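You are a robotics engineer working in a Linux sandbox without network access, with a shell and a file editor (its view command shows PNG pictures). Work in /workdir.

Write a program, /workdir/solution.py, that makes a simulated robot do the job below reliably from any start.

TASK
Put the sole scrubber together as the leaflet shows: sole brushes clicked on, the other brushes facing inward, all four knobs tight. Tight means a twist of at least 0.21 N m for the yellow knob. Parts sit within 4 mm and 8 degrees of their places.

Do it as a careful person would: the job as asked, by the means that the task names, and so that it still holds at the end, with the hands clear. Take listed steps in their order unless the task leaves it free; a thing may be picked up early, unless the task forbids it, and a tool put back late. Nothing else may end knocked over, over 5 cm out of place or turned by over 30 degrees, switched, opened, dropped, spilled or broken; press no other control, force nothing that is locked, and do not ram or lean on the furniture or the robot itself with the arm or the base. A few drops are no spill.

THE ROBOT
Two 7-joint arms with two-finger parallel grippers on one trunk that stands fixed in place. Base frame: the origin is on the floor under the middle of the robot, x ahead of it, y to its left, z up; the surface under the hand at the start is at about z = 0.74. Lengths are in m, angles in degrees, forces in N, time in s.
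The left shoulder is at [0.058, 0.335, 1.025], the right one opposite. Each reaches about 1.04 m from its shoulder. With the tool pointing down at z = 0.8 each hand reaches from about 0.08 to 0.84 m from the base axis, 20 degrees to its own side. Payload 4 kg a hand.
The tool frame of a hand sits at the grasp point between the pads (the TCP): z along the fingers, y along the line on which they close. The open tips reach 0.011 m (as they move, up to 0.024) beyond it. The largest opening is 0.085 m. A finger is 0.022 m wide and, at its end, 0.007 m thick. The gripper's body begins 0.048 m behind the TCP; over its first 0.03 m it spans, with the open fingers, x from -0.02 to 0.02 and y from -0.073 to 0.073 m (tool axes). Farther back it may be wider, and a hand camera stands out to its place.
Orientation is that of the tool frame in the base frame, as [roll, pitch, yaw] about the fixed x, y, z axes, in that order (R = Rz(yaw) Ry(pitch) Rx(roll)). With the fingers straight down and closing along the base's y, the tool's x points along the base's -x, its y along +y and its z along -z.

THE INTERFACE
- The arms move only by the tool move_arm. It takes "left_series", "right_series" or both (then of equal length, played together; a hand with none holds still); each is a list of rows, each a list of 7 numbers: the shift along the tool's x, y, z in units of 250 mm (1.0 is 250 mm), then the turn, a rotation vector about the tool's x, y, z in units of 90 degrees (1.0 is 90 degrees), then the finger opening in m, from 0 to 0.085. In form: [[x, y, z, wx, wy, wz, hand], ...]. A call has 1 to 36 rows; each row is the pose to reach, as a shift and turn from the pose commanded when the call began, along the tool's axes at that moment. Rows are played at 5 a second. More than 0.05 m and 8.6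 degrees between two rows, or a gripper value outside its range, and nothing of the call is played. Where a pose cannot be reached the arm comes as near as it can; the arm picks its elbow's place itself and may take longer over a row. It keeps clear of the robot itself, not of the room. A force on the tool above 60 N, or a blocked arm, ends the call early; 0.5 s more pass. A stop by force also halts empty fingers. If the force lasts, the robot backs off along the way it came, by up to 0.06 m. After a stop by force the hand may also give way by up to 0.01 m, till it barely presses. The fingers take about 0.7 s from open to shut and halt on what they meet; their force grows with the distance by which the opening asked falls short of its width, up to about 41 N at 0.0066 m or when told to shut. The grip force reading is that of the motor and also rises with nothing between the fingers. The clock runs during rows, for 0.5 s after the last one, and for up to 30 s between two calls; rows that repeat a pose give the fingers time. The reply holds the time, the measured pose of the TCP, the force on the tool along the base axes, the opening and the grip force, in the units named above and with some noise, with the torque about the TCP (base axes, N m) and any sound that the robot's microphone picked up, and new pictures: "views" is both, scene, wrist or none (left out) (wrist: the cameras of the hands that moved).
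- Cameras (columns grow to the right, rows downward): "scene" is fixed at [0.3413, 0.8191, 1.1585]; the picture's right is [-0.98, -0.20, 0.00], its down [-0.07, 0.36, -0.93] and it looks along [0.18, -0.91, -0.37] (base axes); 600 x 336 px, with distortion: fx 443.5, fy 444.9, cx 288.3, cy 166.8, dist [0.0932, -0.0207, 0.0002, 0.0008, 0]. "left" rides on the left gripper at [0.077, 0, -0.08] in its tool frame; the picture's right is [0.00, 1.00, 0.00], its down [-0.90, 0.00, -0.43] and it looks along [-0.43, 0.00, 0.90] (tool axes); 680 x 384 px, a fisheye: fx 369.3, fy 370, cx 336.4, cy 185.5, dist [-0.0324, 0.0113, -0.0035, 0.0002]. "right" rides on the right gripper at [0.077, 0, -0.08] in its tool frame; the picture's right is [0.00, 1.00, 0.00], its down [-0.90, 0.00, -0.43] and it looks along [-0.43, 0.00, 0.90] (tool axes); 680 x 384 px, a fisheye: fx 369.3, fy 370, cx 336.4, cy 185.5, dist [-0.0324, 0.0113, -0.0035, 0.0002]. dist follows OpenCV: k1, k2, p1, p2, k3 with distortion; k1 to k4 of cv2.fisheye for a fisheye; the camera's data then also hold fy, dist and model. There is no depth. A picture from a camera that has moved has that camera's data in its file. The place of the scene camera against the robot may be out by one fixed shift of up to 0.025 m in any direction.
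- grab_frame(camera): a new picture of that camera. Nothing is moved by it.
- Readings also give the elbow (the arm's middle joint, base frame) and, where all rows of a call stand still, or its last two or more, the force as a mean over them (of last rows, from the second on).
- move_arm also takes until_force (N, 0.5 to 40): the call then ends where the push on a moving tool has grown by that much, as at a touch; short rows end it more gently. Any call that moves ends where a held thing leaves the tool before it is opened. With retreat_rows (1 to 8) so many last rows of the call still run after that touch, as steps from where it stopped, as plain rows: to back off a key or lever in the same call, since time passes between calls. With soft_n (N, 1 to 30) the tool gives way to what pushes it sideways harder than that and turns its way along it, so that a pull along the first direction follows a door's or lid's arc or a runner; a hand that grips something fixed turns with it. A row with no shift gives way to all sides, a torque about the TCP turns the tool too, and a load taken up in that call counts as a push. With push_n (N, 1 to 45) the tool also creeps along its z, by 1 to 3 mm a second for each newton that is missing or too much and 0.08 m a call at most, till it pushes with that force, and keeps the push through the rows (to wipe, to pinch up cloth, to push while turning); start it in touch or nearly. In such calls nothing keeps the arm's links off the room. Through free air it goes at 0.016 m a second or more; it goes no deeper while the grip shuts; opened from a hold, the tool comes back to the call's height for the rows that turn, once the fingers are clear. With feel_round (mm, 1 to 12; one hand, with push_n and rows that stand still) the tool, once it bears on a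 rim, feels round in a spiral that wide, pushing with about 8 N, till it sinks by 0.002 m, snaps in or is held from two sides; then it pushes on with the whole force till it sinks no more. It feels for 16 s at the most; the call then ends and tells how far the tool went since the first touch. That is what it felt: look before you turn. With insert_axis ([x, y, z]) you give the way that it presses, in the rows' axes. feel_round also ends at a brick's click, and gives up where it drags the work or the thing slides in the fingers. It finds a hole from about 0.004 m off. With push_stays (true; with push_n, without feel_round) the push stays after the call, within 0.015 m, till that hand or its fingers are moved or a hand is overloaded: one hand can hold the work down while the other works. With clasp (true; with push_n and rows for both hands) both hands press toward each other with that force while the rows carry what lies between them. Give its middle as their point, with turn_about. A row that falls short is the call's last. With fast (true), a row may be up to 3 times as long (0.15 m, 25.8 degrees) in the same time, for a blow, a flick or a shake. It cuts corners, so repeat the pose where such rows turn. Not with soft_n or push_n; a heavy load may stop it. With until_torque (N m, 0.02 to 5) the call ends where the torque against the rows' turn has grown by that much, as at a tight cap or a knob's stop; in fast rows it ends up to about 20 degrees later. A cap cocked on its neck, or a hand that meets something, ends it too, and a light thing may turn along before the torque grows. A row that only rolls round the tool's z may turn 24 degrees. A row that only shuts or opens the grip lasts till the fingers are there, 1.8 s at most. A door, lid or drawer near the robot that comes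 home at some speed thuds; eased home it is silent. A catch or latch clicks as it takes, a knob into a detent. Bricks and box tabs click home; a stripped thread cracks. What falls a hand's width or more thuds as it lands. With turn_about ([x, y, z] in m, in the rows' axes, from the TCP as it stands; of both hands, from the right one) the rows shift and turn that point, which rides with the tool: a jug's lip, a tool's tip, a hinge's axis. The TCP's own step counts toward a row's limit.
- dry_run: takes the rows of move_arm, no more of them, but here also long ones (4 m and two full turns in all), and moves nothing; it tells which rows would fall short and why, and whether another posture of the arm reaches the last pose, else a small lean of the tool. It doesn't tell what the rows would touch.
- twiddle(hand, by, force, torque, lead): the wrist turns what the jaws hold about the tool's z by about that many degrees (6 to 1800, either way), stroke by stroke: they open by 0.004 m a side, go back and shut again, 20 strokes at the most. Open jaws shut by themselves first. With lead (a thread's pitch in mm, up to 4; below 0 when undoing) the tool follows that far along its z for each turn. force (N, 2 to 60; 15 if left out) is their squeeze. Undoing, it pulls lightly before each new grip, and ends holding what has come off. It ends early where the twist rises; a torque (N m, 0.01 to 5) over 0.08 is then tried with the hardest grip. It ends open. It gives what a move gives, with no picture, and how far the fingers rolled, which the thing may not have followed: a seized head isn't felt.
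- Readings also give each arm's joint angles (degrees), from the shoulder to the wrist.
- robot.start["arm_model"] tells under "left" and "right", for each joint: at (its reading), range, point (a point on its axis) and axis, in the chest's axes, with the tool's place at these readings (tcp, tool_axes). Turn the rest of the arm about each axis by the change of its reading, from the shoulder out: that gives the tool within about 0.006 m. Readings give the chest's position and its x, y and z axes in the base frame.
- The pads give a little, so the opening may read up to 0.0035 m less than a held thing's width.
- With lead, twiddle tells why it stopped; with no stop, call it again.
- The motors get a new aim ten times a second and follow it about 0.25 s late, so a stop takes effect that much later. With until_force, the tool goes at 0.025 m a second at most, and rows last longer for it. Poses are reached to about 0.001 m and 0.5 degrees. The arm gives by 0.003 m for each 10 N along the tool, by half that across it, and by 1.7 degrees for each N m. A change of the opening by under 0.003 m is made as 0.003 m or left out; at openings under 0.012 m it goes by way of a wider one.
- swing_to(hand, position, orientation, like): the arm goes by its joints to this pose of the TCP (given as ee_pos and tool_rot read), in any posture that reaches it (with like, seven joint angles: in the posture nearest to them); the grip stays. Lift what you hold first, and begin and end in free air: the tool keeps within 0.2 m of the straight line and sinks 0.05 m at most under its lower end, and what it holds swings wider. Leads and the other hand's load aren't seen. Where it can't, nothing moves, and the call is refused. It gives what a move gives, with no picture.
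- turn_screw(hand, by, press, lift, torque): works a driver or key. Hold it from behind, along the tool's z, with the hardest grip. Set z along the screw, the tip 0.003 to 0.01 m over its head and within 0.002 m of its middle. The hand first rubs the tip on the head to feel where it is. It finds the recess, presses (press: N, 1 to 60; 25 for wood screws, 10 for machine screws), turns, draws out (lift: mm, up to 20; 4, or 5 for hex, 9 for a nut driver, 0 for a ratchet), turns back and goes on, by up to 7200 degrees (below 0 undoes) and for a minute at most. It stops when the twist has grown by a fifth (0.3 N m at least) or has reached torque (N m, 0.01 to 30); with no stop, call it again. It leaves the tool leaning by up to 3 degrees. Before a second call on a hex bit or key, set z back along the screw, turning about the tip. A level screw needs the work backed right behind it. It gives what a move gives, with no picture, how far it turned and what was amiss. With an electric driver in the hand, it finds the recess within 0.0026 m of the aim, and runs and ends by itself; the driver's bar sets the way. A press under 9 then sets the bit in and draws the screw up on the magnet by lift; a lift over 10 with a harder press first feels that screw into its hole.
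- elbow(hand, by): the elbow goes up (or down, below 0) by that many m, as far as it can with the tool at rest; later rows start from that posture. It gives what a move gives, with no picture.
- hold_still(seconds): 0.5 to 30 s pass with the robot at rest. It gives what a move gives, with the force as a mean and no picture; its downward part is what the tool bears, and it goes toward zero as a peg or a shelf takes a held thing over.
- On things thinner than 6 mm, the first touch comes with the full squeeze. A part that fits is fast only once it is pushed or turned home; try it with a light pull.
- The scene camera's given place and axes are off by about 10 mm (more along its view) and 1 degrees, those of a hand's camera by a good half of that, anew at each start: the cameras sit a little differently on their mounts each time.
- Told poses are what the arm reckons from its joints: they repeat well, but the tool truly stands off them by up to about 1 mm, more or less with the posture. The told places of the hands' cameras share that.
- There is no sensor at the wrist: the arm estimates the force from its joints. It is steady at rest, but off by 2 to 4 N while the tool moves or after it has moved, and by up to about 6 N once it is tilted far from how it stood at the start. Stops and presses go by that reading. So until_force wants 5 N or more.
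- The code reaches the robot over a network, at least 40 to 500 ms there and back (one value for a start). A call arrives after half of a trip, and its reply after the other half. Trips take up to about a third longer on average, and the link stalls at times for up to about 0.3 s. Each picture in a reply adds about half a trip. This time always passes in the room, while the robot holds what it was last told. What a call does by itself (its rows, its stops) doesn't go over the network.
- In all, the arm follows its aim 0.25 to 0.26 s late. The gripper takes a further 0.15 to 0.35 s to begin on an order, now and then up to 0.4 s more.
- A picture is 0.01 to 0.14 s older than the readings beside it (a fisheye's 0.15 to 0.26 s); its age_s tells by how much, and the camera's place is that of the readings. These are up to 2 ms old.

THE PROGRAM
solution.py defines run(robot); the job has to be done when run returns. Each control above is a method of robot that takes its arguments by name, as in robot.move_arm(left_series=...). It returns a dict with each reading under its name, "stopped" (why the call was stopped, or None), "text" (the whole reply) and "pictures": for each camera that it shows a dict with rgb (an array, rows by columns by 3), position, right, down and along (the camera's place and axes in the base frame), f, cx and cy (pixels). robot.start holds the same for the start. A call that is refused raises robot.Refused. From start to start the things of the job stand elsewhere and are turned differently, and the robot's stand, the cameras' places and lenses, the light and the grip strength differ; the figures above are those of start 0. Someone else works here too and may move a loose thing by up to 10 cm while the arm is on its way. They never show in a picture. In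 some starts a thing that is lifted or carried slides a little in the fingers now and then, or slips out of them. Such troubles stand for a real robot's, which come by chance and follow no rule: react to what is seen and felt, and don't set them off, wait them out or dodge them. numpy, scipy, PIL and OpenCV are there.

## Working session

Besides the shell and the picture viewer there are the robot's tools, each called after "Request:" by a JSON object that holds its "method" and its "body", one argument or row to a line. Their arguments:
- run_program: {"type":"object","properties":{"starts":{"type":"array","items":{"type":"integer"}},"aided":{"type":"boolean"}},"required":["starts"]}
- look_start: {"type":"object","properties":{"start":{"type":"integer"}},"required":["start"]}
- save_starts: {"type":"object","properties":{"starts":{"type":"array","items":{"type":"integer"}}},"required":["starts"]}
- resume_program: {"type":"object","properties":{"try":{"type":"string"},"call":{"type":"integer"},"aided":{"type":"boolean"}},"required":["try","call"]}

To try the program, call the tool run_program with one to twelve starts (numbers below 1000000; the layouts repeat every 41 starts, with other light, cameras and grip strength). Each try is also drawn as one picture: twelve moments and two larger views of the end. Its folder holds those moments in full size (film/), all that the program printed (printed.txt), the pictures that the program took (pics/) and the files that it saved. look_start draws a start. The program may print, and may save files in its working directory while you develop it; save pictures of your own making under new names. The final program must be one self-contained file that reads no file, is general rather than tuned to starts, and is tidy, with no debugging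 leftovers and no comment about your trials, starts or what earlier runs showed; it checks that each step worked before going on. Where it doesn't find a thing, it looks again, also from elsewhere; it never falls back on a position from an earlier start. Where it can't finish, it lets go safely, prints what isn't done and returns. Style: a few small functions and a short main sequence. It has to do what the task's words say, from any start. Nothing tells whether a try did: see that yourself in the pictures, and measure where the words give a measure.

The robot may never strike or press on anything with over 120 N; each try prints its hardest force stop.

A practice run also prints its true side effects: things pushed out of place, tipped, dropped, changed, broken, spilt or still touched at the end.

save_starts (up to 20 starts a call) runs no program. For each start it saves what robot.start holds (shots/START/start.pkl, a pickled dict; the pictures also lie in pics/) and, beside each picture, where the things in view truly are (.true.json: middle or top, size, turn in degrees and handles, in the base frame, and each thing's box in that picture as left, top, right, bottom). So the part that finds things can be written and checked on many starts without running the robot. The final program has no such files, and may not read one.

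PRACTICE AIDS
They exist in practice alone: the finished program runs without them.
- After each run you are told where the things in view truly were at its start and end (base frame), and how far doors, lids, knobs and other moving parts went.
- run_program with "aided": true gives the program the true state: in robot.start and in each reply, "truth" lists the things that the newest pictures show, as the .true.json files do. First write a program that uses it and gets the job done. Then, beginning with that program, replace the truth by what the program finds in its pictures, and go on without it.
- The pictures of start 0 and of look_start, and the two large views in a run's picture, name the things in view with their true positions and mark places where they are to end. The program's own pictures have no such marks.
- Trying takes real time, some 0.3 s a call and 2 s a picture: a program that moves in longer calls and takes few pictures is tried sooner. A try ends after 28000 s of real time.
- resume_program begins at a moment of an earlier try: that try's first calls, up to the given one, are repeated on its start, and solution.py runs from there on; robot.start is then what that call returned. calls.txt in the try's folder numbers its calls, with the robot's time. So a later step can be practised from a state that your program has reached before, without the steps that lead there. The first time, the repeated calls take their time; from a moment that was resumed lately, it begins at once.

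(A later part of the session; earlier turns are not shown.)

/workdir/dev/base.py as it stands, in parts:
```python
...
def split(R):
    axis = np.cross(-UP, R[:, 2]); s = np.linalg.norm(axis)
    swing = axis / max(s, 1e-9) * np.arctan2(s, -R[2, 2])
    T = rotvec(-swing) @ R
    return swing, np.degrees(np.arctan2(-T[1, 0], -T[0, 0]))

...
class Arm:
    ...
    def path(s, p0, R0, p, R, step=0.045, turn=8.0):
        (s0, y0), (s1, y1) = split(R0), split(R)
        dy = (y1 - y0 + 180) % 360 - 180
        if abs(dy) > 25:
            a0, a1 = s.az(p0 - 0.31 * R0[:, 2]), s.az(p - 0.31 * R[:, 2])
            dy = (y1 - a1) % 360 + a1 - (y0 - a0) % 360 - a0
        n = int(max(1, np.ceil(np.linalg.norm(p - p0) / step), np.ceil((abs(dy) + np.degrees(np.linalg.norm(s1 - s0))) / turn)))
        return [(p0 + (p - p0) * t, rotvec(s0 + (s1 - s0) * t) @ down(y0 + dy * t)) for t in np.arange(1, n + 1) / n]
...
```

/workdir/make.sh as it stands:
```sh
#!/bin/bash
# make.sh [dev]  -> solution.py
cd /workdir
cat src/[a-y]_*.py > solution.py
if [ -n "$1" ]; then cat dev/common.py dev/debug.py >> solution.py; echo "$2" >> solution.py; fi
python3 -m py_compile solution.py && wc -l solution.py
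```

View /workdir/dev/a.png

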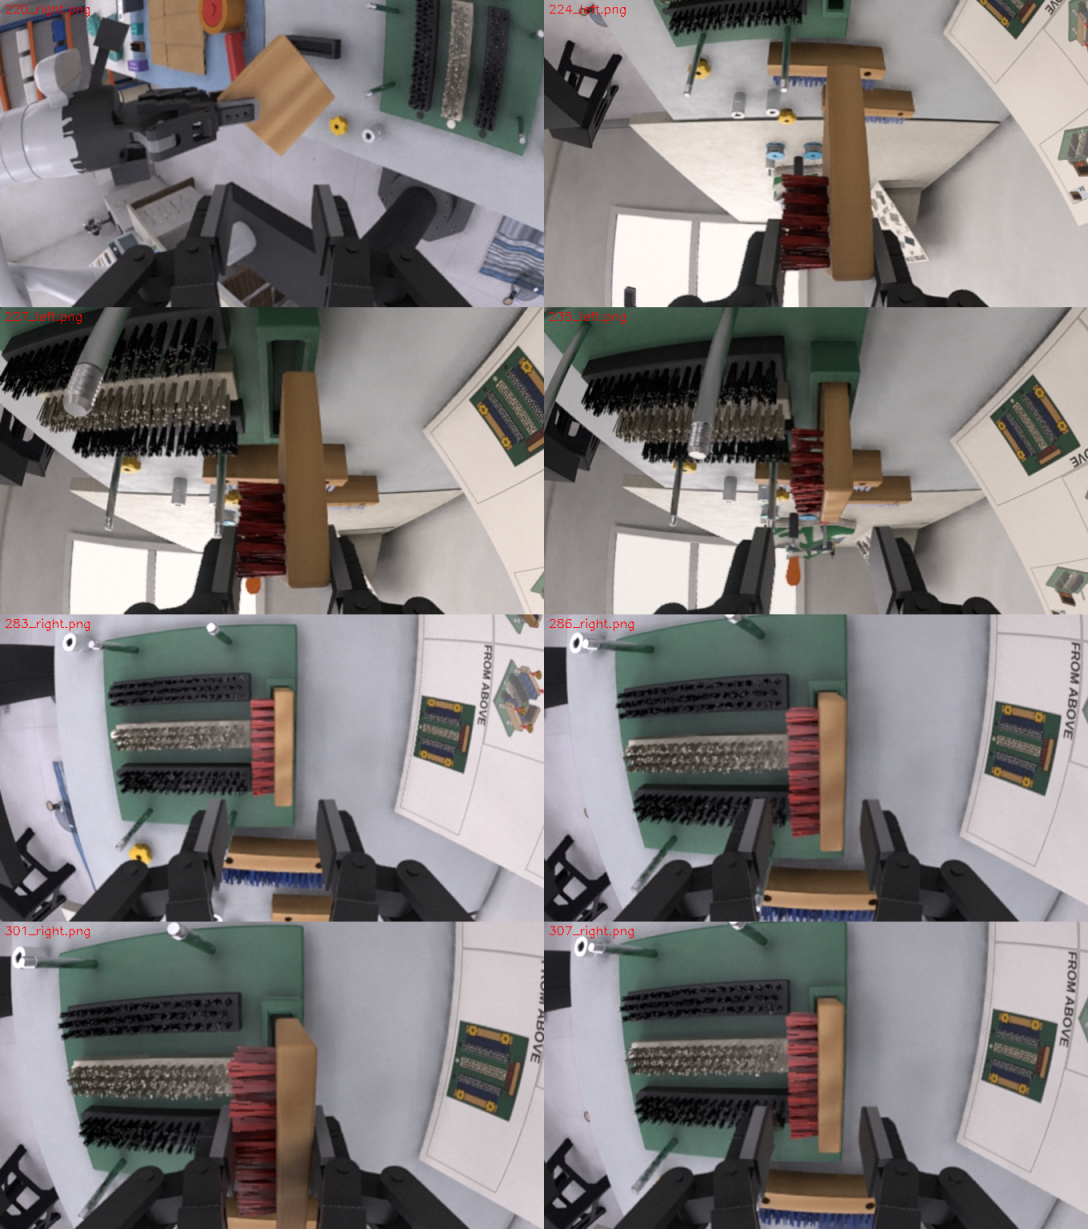

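Request:
{"method": "run_program", "body": {
  "starts": [123,130,137,144,151,158]
}}

```text
start 123: the program ran to its end; ended at 1536 s after 417 calls; force stops 0; side effects: none; picture: runs/052_start123/film.png
truly, at the start (base frame, m): scrubber base middle [0.565, 0.0, 0.792], turned -92.0 degrees; red toe brush middle [0.452, 0.184, 0.756], turned 87.0 degrees; blue side brush middle [0.591, -0.2, 0.76], turned -96.0 degrees; blue side brush middle [0.555, -0.29, 0.76], turned -101.0 degrees; spacer sleeve middle [0.413, 0.073, 0.759], turned -18.0 degrees; spacer sleeve middle [0.427, 0.294, 0.759], turned 124.0 degrees; spacer sleeve middle [0.393, -0.076, 0.759], turned 144.0 degrees; spacer sleeve middle [0.456, -0.186, 0.759], turned 54.0 degrees; black sole brush middle [0.721, 0.108, 0.758], turned -9.0 degrees; cream sole brush middle [0.697, 0.294, 0.758], turned 87.0 degrees; black sole brush middle [0.646, 0.23, 0.758], turned 99.0 degrees; yellow knob middle [0.408, -0.015, 0.75], turned 108.0 degrees; yellow knob middle [0.368, 0.289, 0.75], turned 4.0 degrees; yellow knob middle [0.411, -0.287, 0.75], turned 41.0 degrees; yellow knob middle [0.718, -0.195, 0.75], turned -89.0 degrees; red tape gun middle [0.547, 0.424, 0.769], turned 10.0 degrees
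truly, at the end (base frame, m): scrubber base middle [0.565, 0.001, 0.792], turned -92.0 degrees; red toe brush middle [0.648, -0.002, 0.8], turned -92.0 degrees; blue side brush middle [0.551, -0.08, 0.813], turned 88.0 degrees; blue side brush middle [0.556, 0.082, 0.813], turned -92.0 degrees; spacer sleeve middle [0.601, -0.094, 0.773], turned -110.0 degrees; spacer sleeve middle [0.504, 0.097, 0.773], turned 32.0 degrees; spacer sleeve middle [0.608, 0.094, 0.773], turned 171.0 degrees; spacer sleeve middle [0.497, -0.091, 0.773], turned 22.0 degrees; black sole brush middle [0.555, 0.048, 0.772], turned 88.0 degrees; cream sole brush middle [0.553, 0.001, 0.772], turned 88.0 degrees; black sole brush middle [0.551, -0.046, 0.772], turned 88.0 degrees; yellow knob middle [0.608, 0.093, 0.843], turned 154.0 degrees; yellow knob middle [0.504, 0.097, 0.843], turned -160.0 degrees; yellow knob middle [0.498, -0.091, 0.843], turned -88.0 degrees; yellow knob middle [0.602, -0.095, 0.843], turned 154.0 degrees; short white post middle [0.515, -0.56, 0.764], turned 90.0 degrees
truly, parts that move: brown carton right bottom flap turns from 90 (shut) to 0 (open) degrees: -0 at the start, -0 to -0 on the way, -0 at the end
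The scrubber is together.

start 130: the program ran to its end; ended at 1572 s after 433 calls; force stops 0; side effects: none; picture: runs/052_start130/film.png
truly, at the start (base frame, m): scrubber base middle [0.662, -0.078, 0.792], turned -90.0 degrees; red toe brush middle [0.546, 0.068, 0.756], turned -1.0 degrees; blue side brush middle [0.687, -0.253, 0.76], turned -93.0 degrees; blue side brush middle [0.753, -0.402, 0.76], turned 50.0 degrees; spacer sleeve middle [0.544, -0.227, 0.759], turned -31.0 degrees; spacer sleeve middle [0.482, -0.15, 0.759], turned -28.0 degrees; spacer sleeve middle [0.545, -0.315, 0.759], turned -134.0 degrees; spacer sleeve middle [0.437, -0.045, 0.759], turned -132.0 degrees; black sole brush middle [0.692, 0.085, 0.758], turned -93.0 degrees; cream sole brush middle [0.687, 0.247, 0.758], turned -88.0 degrees; black sole brush middle [0.71, 0.14, 0.758], turned -86.0 degrees; yellow knob middle [0.429, 0.149, 0.75], turned -8.0 degrees; yellow knob middle [0.498, 0.181, 0.75], turned -128.0 degrees; yellow knob middle [0.441, -0.202, 0.75], turned 21.0 degrees; yellow knob middle [0.446, -0.344, 0.75], turned -12.0 degrees; red tape gun middle [0.597, 0.374, 0.769], turned 10.0 degrees
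truly, at the end (base frame, m): scrubber base middle [0.629, -0.08, 0.792], turned -90.0 degrees; red toe brush middle [0.712, -0.081, 0.8], turned -90.0 degrees; blue side brush middle [0.618, 0.001, 0.813], turned -90.0 degrees; blue side brush middle [0.617, -0.161, 0.813], turned 90.0 degrees; spacer sleeve middle [0.67, 0.014, 0.773], turned -109.0 degrees; spacer sleeve middle [0.565, -0.174, 0.773], turned -88.0 degrees; spacer sleeve middle [0.669, -0.174, 0.773], turned 166.0 degrees; spacer sleeve middle [0.566, 0.015, 0.773], turned 137.0 degrees; black sole brush middle [0.617, -0.033, 0.772], turned -90.0 degrees; cream sole brush middle [0.617, -0.08, 0.772], turned -90.0 degrees; black sole brush middle [0.617, -0.127, 0.772], turned -90.0 degrees; yellow knob middle [0.669, -0.174, 0.843], turned -146.0 degrees; yellow knob middle [0.67, 0.014, 0.843], turned -146.0 degrees; yellow knob middle [0.565, -0.173, 0.843], turned 35.0 degrees; yellow knob middle [0.566, 0.015, 0.843], turned 34.0 degrees; brown carton right bottom flap middle [0.508, 0.57, 0.744], turned to -0.0 degrees (shut 90.0, open 0.0)
truly, parts that move: brown carton right bottom flap turns from 90 (shut) to 0 (open) degrees: -0 at the start, -0 to -0 on the way, -0 at the end
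The scrubber is together.

start 137: the program ran to its end; ended at 609 s after 279 calls; force stops 0; side effects: sc toe is still touched; picture: runs/052_start137/film.png
truly, at the start (base frame, m): scrubber base middle [0.676, 0.072, 0.792], turned -88.0 degrees; red toe brush middle [0.583, 0.353, 0.758], turned -108.0 degrees; blue side brush middle [0.701, -0.106, 0.76], turned -77.0 degrees; blue side brush middle [0.685, -0.238, 0.76], turned 144.0 degrees; spacer sleeve middle [0.52, 0.153, 0.759], turned 131.0 degrees; spacer sleeve middle [0.507, -0.137, 0.759], turned 37.0 degrees; spacer sleeve middle [0.519, 0.211, 0.759], turned 103.0 degrees; spacer sleeve middle [0.822, -0.04, 0.759], turned 131.0 degrees; black sole brush middle [0.727, 0.253, 0.758], turned -88.0 degrees; cream sole brush middle [0.801, 0.369, 0.758], turned -92.0 degrees; black sole brush middle [0.771, 0.31, 0.758], turned -81.0 degrees; yellow knob middle [0.567, 0.236, 0.75], turned -121.0 degrees; yellow knob middle [0.474, 0.393, 0.75], turned -97.0 degrees; yellow knob middle [0.552, -0.196, 0.75], turned -39.0 degrees; yellow knob middle [0.502, 0.001, 0.75], turned -56.0 degrees; lace spool middle [0.635, -0.39, 0.752], turned 90.0 degrees
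truly, at the end (base frame, m): scrubber base middle [0.632, 0.073, 0.792], turned -88.0 degrees; red toe brush middle [0.588, -0.009, 0.941], turned -33.0 degrees; blue side brush middle [0.701, -0.106, 0.76], turned -77.0 degrees; blue side brush middle [0.685, -0.238, 0.76], turned 144.0 degrees; spacer sleeve middle [0.475, -0.002, 0.759], turned -110.0 degrees; spacer sleeve middle [0.507, -0.137, 0.759], turned 37.0 degrees; spacer sleeve middle [0.519, 0.211, 0.759], turned 103.0 degrees; spacer sleeve middle [0.822, -0.04, 0.759], turned 131.0 degrees; black sole brush middle [0.619, 0.12, 0.772], turned -88.0 degrees; cream sole brush middle [0.62, 0.073, 0.772], turned -89.0 degrees; black sole brush middle [0.622, 0.026, 0.772], turned -88.0 degrees; yellow knob middle [0.567, 0.236, 0.75], turned -121.0 degrees; yellow knob middle [0.474, 0.393, 0.75], turned -97.0 degrees; yellow knob middle [0.552, -0.196, 0.75], turned -39.0 degrees; yellow knob middle [0.477, -0.223, 0.75], turned 180.0 degrees; lace spool middle [0.635, -0.39, 0.752], turned 90.0 degrees
the toe brush has slid too far between the pads
there is no room to put the toe brush down
there is no room to put the toe brush down
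there is no room to put the toe brush down
there is no room to put the toe brush down
there is no room to put the toe brush down
there is no room to put the toe brush down
there is no room to put the toe brush down
there is no room to put the toe brush down
there is no room to put the toe brush down
there is no room to put the toe brush down
there is no room to put the toe brush down
there is no room to put the toe brush down
there is no room to put the toe brush down
there is no room to put the toe brush down
there is no room to put the toe brush down
there is no room to put the toe brush down
there is no room to put the toe brush down
there is no room to put the toe brush down
Not done: toe brush, sleeve, sleeve, sleeve, sleeve, side brush, side brush, knob, knob, knob, knob

start 144: the program ran to its end; ended at 1613 s after 421 calls; force stops 0; side effects: none; picture: runs/052_start144/film.png
truly, at the start (base frame, m): scrubber base middle [0.578, -0.07, 0.792], turned -90.0 degrees; red toe brush middle [0.504, 0.165, 0.786], turned -90.0 degrees; blue side brush middle [0.561, -0.296, 0.76], turned -155.0 degrees; blue side brush middle [0.784, -0.333, 0.76], turned 98.0 degrees; spacer sleeve middle [0.568, 0.141, 0.759], turned -27.0 degrees; spacer sleeve middle [0.411, 0.024, 0.759], turned -71.0 degrees; spacer sleeve middle [0.407, -0.259, 0.759], turned -143.0 degrees; spacer sleeve middle [0.747, -0.113, 0.759], turned -112.0 degrees; black sole brush middle [0.614, 0.073, 0.758], turned 90.0 degrees; cream sole brush middle [0.648, 0.224, 0.758], turned -88.0 degrees; black sole brush middle [0.699, 0.149, 0.758], turned -110.0 degrees; yellow knob middle [0.384, 0.083, 0.75], turned -152.0 degrees; yellow knob middle [0.45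, 0.164, 0.75], turned -46.0 degrees; yellow knob middle [0.745, -0.197, 0.75], turned -93.0 degrees; yellow knob middle [0.397, -0.189, 0.75], turned -77.0 degrees
truly, at the end (base frame, m): scrubber base middle [0.578, -0.07, 0.792], turned -90.0 degrees; red toe brush middle [0.658, -0.071, 0.8], turned -90.0 degrees; blue side brush middle [0.566, 0.011, 0.813], turned -90.0 degrees; blue side brush middle [0.567, -0.151, 0.813], turned 90.0 degrees; spacer sleeve middle [0.514, 0.025, 0.773], turned -117.0 degrees; spacer sleeve middle [0.514, -0.165, 0.773], turned -162.0 degrees; spacer sleeve middle [0.619, -0.164, 0.773], turned 157.0 degrees; spacer sleeve middle [0.618, 0.025, 0.773], turned -108.0 degrees; black sole brush middle [0.566, -0.117, 0.772], turned 90.0 degrees; cream sole brush middle [0.566, -0.07, 0.772], turned -90.0 degrees; black sole brush middle [0.566, -0.023, 0.772], turned -90.0 degrees; yellow knob middle [0.514, 0.024, 0.843], turned 154.0 degrees; yellow knob middle [0.618, -0.164, 0.843], turned -85.0 degrees; yellow knob middle [0.514, -0.164, 0.843], turned -33.0 degrees; yellow knob middle [0.618, 0.024, 0.843], turned 35.0 degrees; brown carton right bottom flap middle [0.458, 0.57, 0.744], turned to -0.0 degrees (shut 90.0, open 0.0)
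truly, parts that move: brown carton right bottom flap turns from 90 (shut) to 0 (open) degrees: -0 at the start, -0 to -0 on the way, -0 at the end
The scrubber is together.

start 151: the program ran to its end; ended at 1646 s after 446 calls; force stops 0; side effects: none; picture: runs/052_start151/film.png
truly, at the start (base frame, m): scrubber base middle [0.576, 0.032, 0.792], turned -86.0 degrees; red toe brush middle [0.504, 0.265, 0.786], turned -90.0 degrees; blue side brush middle [0.605, -0.15, 0.76], turned -92.0 degrees; blue side brush middle [0.797, -0.218, 0.76], turned -90.0 degrees; spacer sleeve middle [0.414, 0.137, 0.759], turned -156.0 degrees; spacer sleeve middle [0.373, 0.21, 0.759], turned -12.0 degrees; spacer sleeve middle [0.416, 0.085, 0.759], turned 29.0 degrees; spacer sleeve middle [0.434, -0.118, 0.759], turned 140.0 degrees; black sole brush middle [0.655, 0.185, 0.758], turned -90.0 degrees; cream sole brush middle [0.689, 0.321, 0.758], turned -93.0 degrees; black sole brush middle [0.663, 0.267, 0.758], turned -86.0 degrees; yellow knob middle [0.427, 0.206, 0.75], turned -8.0 degrees; yellow knob middle [0.432, 0.311, 0.75], turned -179.0 degrees; yellow knob middle [0.412, -0.199, 0.75], turned -34.0 degrees; yellow knob middle [0.405, 0.031, 0.75], turned 115.0 degrees; red tape gun middle [0.547, 0.474, 0.769], turned 10.0 degrees
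truly, at the end (base frame, m): scrubber base middle [0.576, 0.032, 0.792], turned -86.0 degrees; red toe brush middle [0.659, 0.036, 0.8], turned -86.0 degrees; blue side brush middle [0.568, -0.05, 0.813], turned 94.0 degrees; blue side brush middle [0.56, 0.112, 0.813], turned -86.0 degrees; spacer sleeve middle [0.507, 0.121, 0.773], turned 90.0 degrees; spacer sleeve middle [0.518, -0.067, 0.773], turned -26.0 degrees; spacer sleeve middle [0.622, -0.06, 0.773], turned -96.0 degrees; spacer sleeve middle [0.61, 0.129, 0.773], turned 55.0 degrees; black sole brush middle [0.561, 0.078, 0.772], turned -86.0 degrees; cream sole brush middle [0.564, 0.031, 0.772], turned -86.0 degrees; black sole brush middle [0.567, -0.016, 0.772], turned -86.0 degrees; yellow knob middle [0.506, 0.121, 0.843], turned -27.0 degrees; yellow knob middle [0.518, -0.066, 0.843], turned -141.0 degrees; yellow knob middle [0.61, 0.128, 0.843], turned 95.0 degrees; yellow knob middle [0.621, -0.06, 0.843], turned 38.0 degrees; short white post middle [0.515, -0.51, 0.764], turned 90.0 degrees
the sleeve is not where it was
The scrubber is together.

start 158: the program ran to its end; ended at 1803 s after 488 calls; force stops 0; side effects: none; picture: runs/052_start158/film.png
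truly, at the start (base frame, m): scrubber base middle [0.578, 0.08, 0.792], turned -90.0 degrees; red toe brush middle [0.421, 0.288, 0.756], turned -170.0 degrees; blue side brush middle [0.606, -0.087, 0.76], turned -90.0 degrees; blue side brush middle [0.582, -0.216, 0.76], turned 157.0 degrees; spacer sleeve middle [0.432, 0.199, 0.759], turned 57.0 degrees; spacer sleeve middle [0.447, -0.06, 0.759], turned 28.0 degrees; spacer sleeve middle [0.472, -0.204, 0.759], turned -118.0 degrees; spacer sleeve middle [0.351, -0.081, 0.759], turned -163.0 degrees; black sole brush middle [0.639, 0.236, 0.758], turned -92.0 degrees; cream sole brush middle [0.695, 0.376, 0.758], turned -84.0 degrees; black sole brush middle [0.742, 0.294, 0.758], turned -80.0 degrees; yellow knob middle [0.371, 0.056, 0.75], turned 123.0 degrees; yellow knob middle [0.429, 0.39, 0.75], turned -34.0 degrees; yellow knob middle [0.403, -0.152, 0.75], turned -40.0 degrees; yellow knob middle [0.471, -0.11, 0.75], turned 130.0 degrees; red tape gun middle [0.547, 0.524, 0.769], turned 10.0 degrees
truly, at the end (base frame, m): scrubber base middle [0.578, 0.08, 0.792], turned -90.0 degrees; red toe brush middle [0.661, 0.079, 0.8], turned -90.0 degrees; blue side brush middle [0.567, 0.161, 0.813], turned -90.0 degrees; blue side brush middle [0.565, -0.001, 0.813], turned 90.0 degrees; spacer sleeve middle [0.514, -0.013, 0.773], turned 25.0 degrees; spacer sleeve middle [0.618, 0.175, 0.773], turned 28.0 degrees; spacer sleeve middle [0.618, -0.014, 0.773], turned -176.0 degrees; spacer sleeve middle [0.514, 0.175, 0.773], turned 108.0 degrees; black sole brush middle [0.566, 0.127, 0.772], turned -90.0 degrees; cream sole brush middle [0.566, 0.08, 0.772], turned -90.0 degrees; black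 sole brush middle [0.566, 0.033, 0.772], turned -90.0 degrees; yellow knob middle [0.618, -0.014, 0.843], turned -24.0 degrees; yellow knob middle [0.514, 0.174, 0.843], turned 34.0 degrees; yellow knob middle [0.514, -0.014, 0.843], turned 20.0 degrees; yellow knob middle [0.618, 0.174, 0.843], turned -147.0 degrees; short white post middle [0.515, -0.46, 0.764], turned 90.0 degrees
The scrubber is together.
```

```bash
cd /workdir && python3 - <<'EOF'
import glob,os,json,cv2,numpy as np
d='/workdir/runs/052_start137/pics/'
fs=sorted(glob.glob(d+'*.png'),key=lambda f:int(os.path.basename(f).split('_')[0]))
N=lambda f:int(os.path.basename(f).split('_')[0])
print([os.path.basename(f)[:-4] for f in fs[-34:]])
sel=fs[-26:-17]+fs[-1:]
ims=[]
for f in sel:
    im=cv2.imread(f); cv2.putText(im,os.path.basename(f),(5,16),0,0.5,(0,0,255),1); ims.append(im)
cv2.imwrite('dev/a.png',cv2.resize(np.vstack([np.hstack(ims[i:i+2]) for i in range(0,len(ims),2)]),None,fx=.85,fy=.85,interpolation=cv2.INTER_AREA))
EOF
awk '$1>150' runs/052_start137/calls.txt | head -75 | awk '{printf "%s:%s:%s ", $1,$2,substr($4,1,5)}'
```

```text
['149_left', '152_left', '159_left', '162_left', '173_left', '177_left', '189_right', '194_right', '196_right', '207_left', '212_right', '215_right', '225_left', '229_right', '233_right', '244_left', '248_left', '253_left', '257_left', '261_left', '265_left', '270_left', '274_left', '278_left', '283_left', '287_left', '291_left', '295_left', '300_left', '304_left', '308_left', '312_left', '317_left', '321_left']
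151:328.0:move_ 152:329.3:move_ 153:330.5:move_ 154:332.6:move_ 155:337.2:move_ 156:340.3:swing 157:340.5:grab_ 158:343.8:swing 159:346.3:move_ 160:349.3:swing 161:351.6:move_ 162:351.7:grab_ 163:353.4:move_ 164:353.5:grab_ 165:354.8:move_ 166:357.7:move_ 167:358.9:move_ 168:360.4:move_ 169:363.3:move_ 170:365.3:move_ 171:369.1:swing 172:370.8:move_ 173:374.0:swing 174:374.1:grab_ 175:377.5:swing 176:381.6:move_ 177:383.0:move_ 178:383.2:grab_ 179:384.9:move_ 180:386.3:move_ 181:386.5:grab_ 182:387.8:move_ 183:391.8:move_ 184:409.1:move_ 185:410.4:move_ 186:411.6:move_ 187:413.3:move_ 188:417.1:move_ 189:420.3:swing 190:420.4:grab_ 191:423.9:swing 192:427.9:move_ 193:429.4:move_ 194:429.5:grab_ 195:431.2:move_ 196:432.6:move_ 197:432.8:grab_ 198:434.1:move_ 199:438.4:move_ 200:439.6:move_ 201:456.9:move_ 202:458.2:move_ 203:459.4:move_ 204:461.1:move_ 205:465.2:move_ 206:468.3:swing 207:468.4:grab_ 208:471.9:swing 209:472.9:move_ 210:476.1:swing 211:476.2:grab_ 212:479.6:swing 213:480.7:move_ 214:483.9:swing 215:484.0:grab_ 216:487.4:swing 217:488.5:move_ 218:491.6:swing 219:491.8:grab_ 220:495.2:swing 221:496.3:move_ 222:499.4:swing 223:499.6:grab_ 224:503.0:swing 225:504.1:move_ 
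```

View /workdir/dev/a.png

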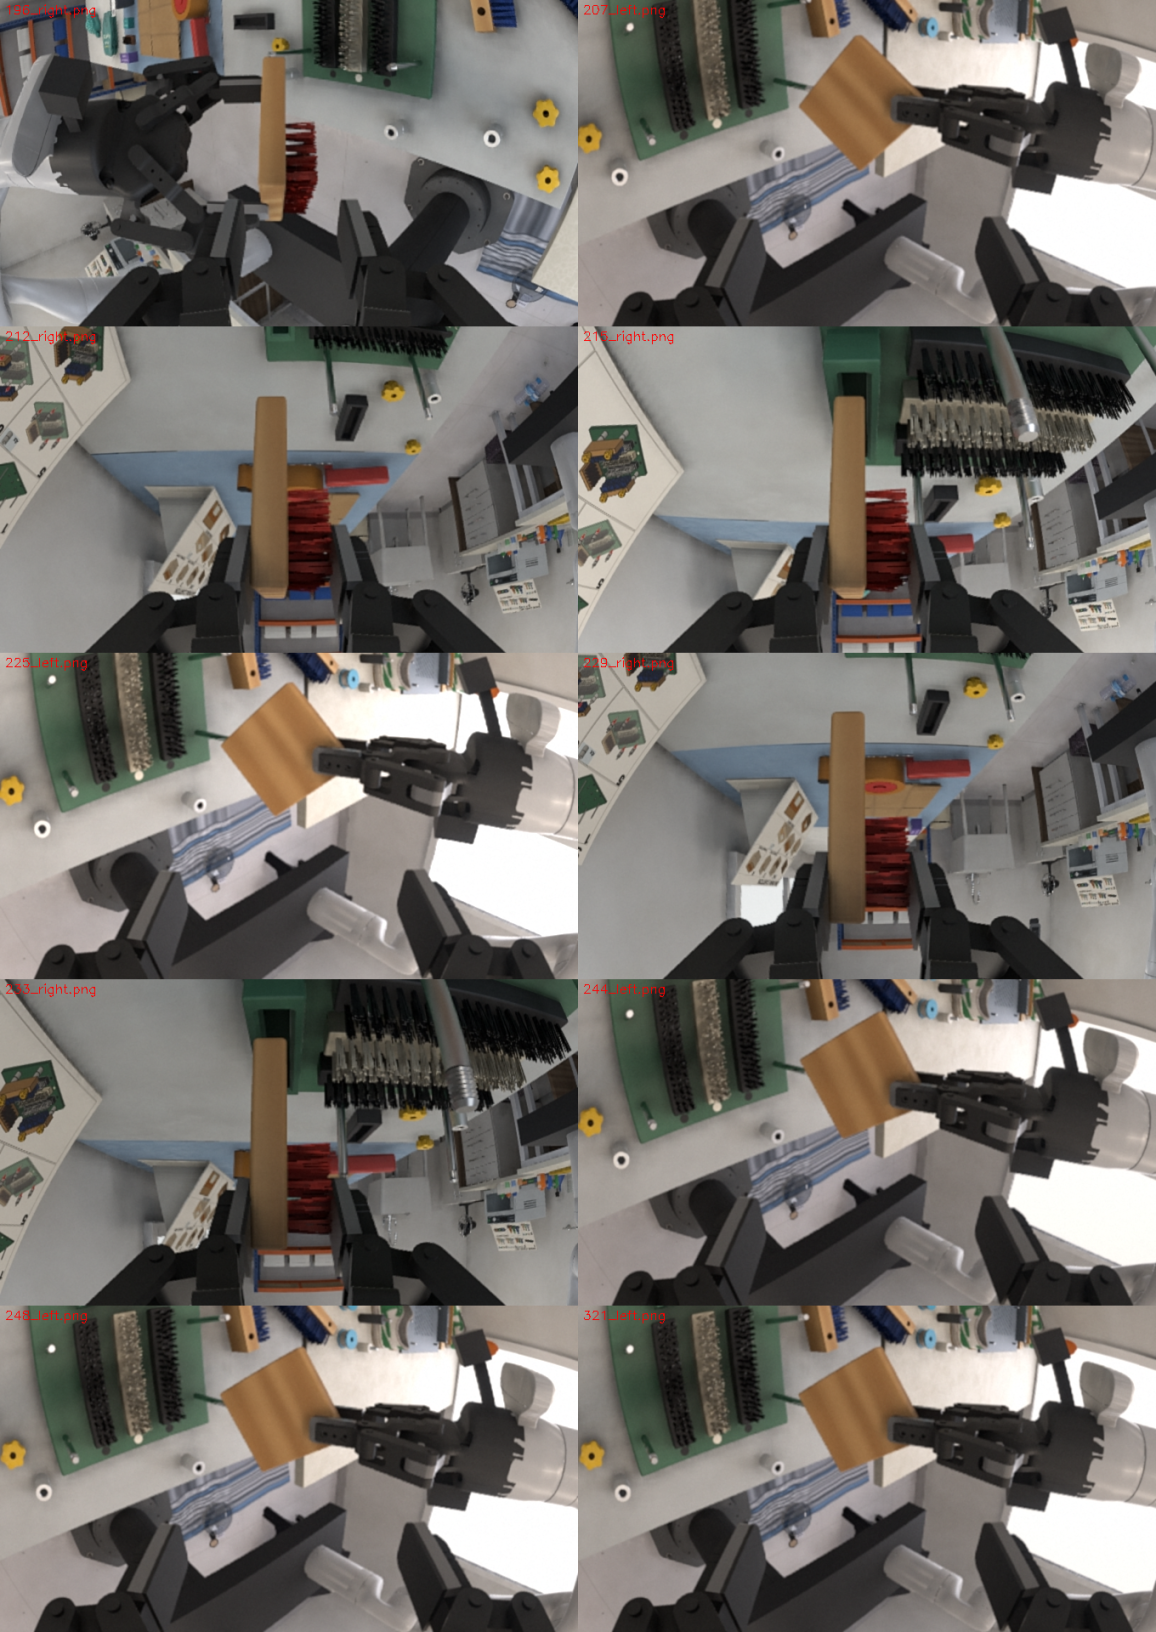

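```bash
cd /workdir && ./make.sh dev "QUICK[0]=True; ATTEMPTS=1; STOP[0]=lambda name,b: len(b.filled)>3"
```

```text
1713 solution.py
```

Request:
{"method": "run_program", "body": {
  "starts": [137],
  "aided": true
}}

```text
start 137: the program ran to its end; ended at 63 s after 18 calls; force stops 0; side effects: none; picture: runs/053_start137/film.png
truly, at the start (base frame, m): scrubber base middle [0.676, 0.072, 0.792], turned -88.0 degrees; red toe brush middle [0.583, 0.353, 0.758], turned -108.0 degrees; blue side brush middle [0.701, -0.106, 0.76], turned -77.0 degrees; blue side brush middle [0.685, -0.238, 0.76], turned 144.0 degrees; spacer sleeve middle [0.52, 0.153, 0.759], turned 131.0 degrees; spacer sleeve middle [0.507, -0.137, 0.759], turned 37.0 degrees; spacer sleeve middle [0.519, 0.211, 0.759], turned 103.0 degrees; spacer sleeve middle [0.822, -0.04, 0.759], turned 131.0 degrees; black sole brush middle [0.727, 0.253, 0.758], turned -88.0 degrees; cream sole brush middle [0.801, 0.369, 0.758], turned -92.0 degrees; black sole brush middle [0.771, 0.31, 0.758], turned -81.0 degrees; yellow knob middle [0.567, 0.236, 0.75], turned -121.0 degrees; yellow knob middle [0.474, 0.393, 0.75], turned -97.0 degrees; yellow knob middle [0.552, -0.196, 0.75], turned -39.0 degrees; yellow knob middle [0.502, 0.001, 0.75], turned -56.0 degrees; lace spool middle [0.635, -0.39, 0.752], turned 90.0 degrees
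truly, at the end (base frame, m): scrubber base middle [0.676, 0.072, 0.792], turned -88.0 degrees; red toe brush middle [0.583, 0.353, 0.758], turned -108.0 degrees; blue side brush middle [0.701, -0.106, 0.76], turned -77.0 degrees; blue side brush middle [0.685, -0.238, 0.76], turned 144.0 degrees; spacer sleeve middle [0.52, 0.153, 0.759], turned 131.0 degrees; spacer sleeve middle [0.507, -0.137, 0.759], turned 37.0 degrees; spacer sleeve middle [0.519, 0.211, 0.759], turned 103.0 degrees; spacer sleeve middle [0.822, -0.04, 0.759], turned 131.0 degrees; black sole brush middle [0.727, 0.253, 0.758], turned -88.0 degrees; cream sole brush middle [0.801, 0.369, 0.758], turned -92.0 degrees; black sole brush middle [0.771, 0.31, 0.758], turned -81.0 degrees; yellow knob middle [0.567, 0.236, 0.75], turned -121.0 degrees; yellow knob middle [0.474, 0.393, 0.75], turned -97.0 degrees; yellow knob middle [0.552, -0.196, 0.75], turned -39.0 degrees; yellow knob middle [0.502, 0.001, 0.75], turned -56.0 degrees
ch.holders or find_holder(bench, views)
                                     ~~~~~~~~~~~^^^^^^^^^^^^^^
  File "solution.py", line 1141, in find_holder
    fit(under, views, bench.things, (4, 3))
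    ~~~^^^^^^^^^^^^^^^^^^^^^^^^^^^^^^^^^^^^
  File "solution.py", line 1643, in fit
    f=parts[0].corners; _fit(parts,views,others,reaches,lens,freedom)
      ~~~~~^^^
IndexError: list index out of range
```

```bash
cd /workdir && sed -i 's/    f=parts\[0\].corners; _fit/    f=parts and parts[0].corners; _fit/' dev/debug.py && ./make.sh dev "QUICK[0]=True; ATTEMPTS=1; STOP[0]=lambda name,b: len(b.filled)>3"
```

```text
1713 solution.py
```

Request:
{"method": "run_program", "body": {
  "starts": [137],
  "aided": true
}}

```text
start 137: the program ran to its end; ended at 404 s after 189 calls; force stops 0; side effects: none; picture: runs/054_start137/film.png
truly, at the start (base frame, m): scrubber base middle [0.676, 0.072, 0.792], turned -88.0 degrees; red toe brush middle [0.583, 0.353, 0.758], turned -108.0 degrees; blue side brush middle [0.701, -0.106, 0.76], turned -77.0 degrees; blue side brush middle [0.685, -0.238, 0.76], turned 144.0 degrees; spacer sleeve middle [0.52, 0.153, 0.759], turned 131.0 degrees; spacer sleeve middle [0.507, -0.137, 0.759], turned 37.0 degrees; spacer sleeve middle [0.519, 0.211, 0.759], turned 103.0 degrees; spacer sleeve middle [0.822, -0.04, 0.759], turned 131.0 degrees; black sole brush middle [0.727, 0.253, 0.758], turned -88.0 degrees; cream sole brush middle [0.801, 0.369, 0.758], turned -92.0 degrees; black sole brush middle [0.771, 0.31, 0.758], turned -81.0 degrees; yellow knob middle [0.567, 0.236, 0.75], turned -121.0 degrees; yellow knob middle [0.474, 0.393, 0.75], turned -97.0 degrees; yellow knob middle [0.552, -0.196, 0.75], turned -39.0 degrees; yellow knob middle [0.502, 0.001, 0.75], turned -56.0 degrees; lace spool middle [0.635, -0.39, 0.752], turned 90.0 degrees
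truly, at the end (base frame, m): scrubber base middle [0.634, 0.074, 0.792], turned -88.0 degrees; red toe brush middle [0.716, 0.075, 0.8], turned -89.0 degrees; blue side brush middle [0.701, -0.106, 0.76], turned -77.0 degrees; blue side brush middle [0.685, -0.238, 0.76], turned 144.0 degrees; spacer sleeve middle [0.474, -0.002, 0.759], turned -110.0 degrees; spacer sleeve middle [0.507, -0.137, 0.759], turned 37.0 degrees; spacer sleeve middle [0.519, 0.211, 0.759], turned 103.0 degrees; spacer sleeve middle [0.822, -0.04, 0.759], turned 131.0 degrees; black sole brush middle [0.62, 0.12, 0.772], turned -88.0 degrees; cream sole brush middle [0.622, 0.073, 0.772], turned -89.0 degrees; black sole brush middle [0.623, 0.027, 0.772], turned -88.0 degrees; yellow knob middle [0.567, 0.236, 0.75], turned -121.0 degrees; yellow knob middle [0.474, 0.393, 0.75], turned -97.0 degrees; yellow knob middle [0.552, -0.196, 0.75], turned -39.0 degrees; yellow knob middle [0.478, -0.223, 0.75], turned -180.0 degrees; sole scrubber leaflet middle [0.992, -0.005, 0.873], turned -99.0 degrees
dev stop
```

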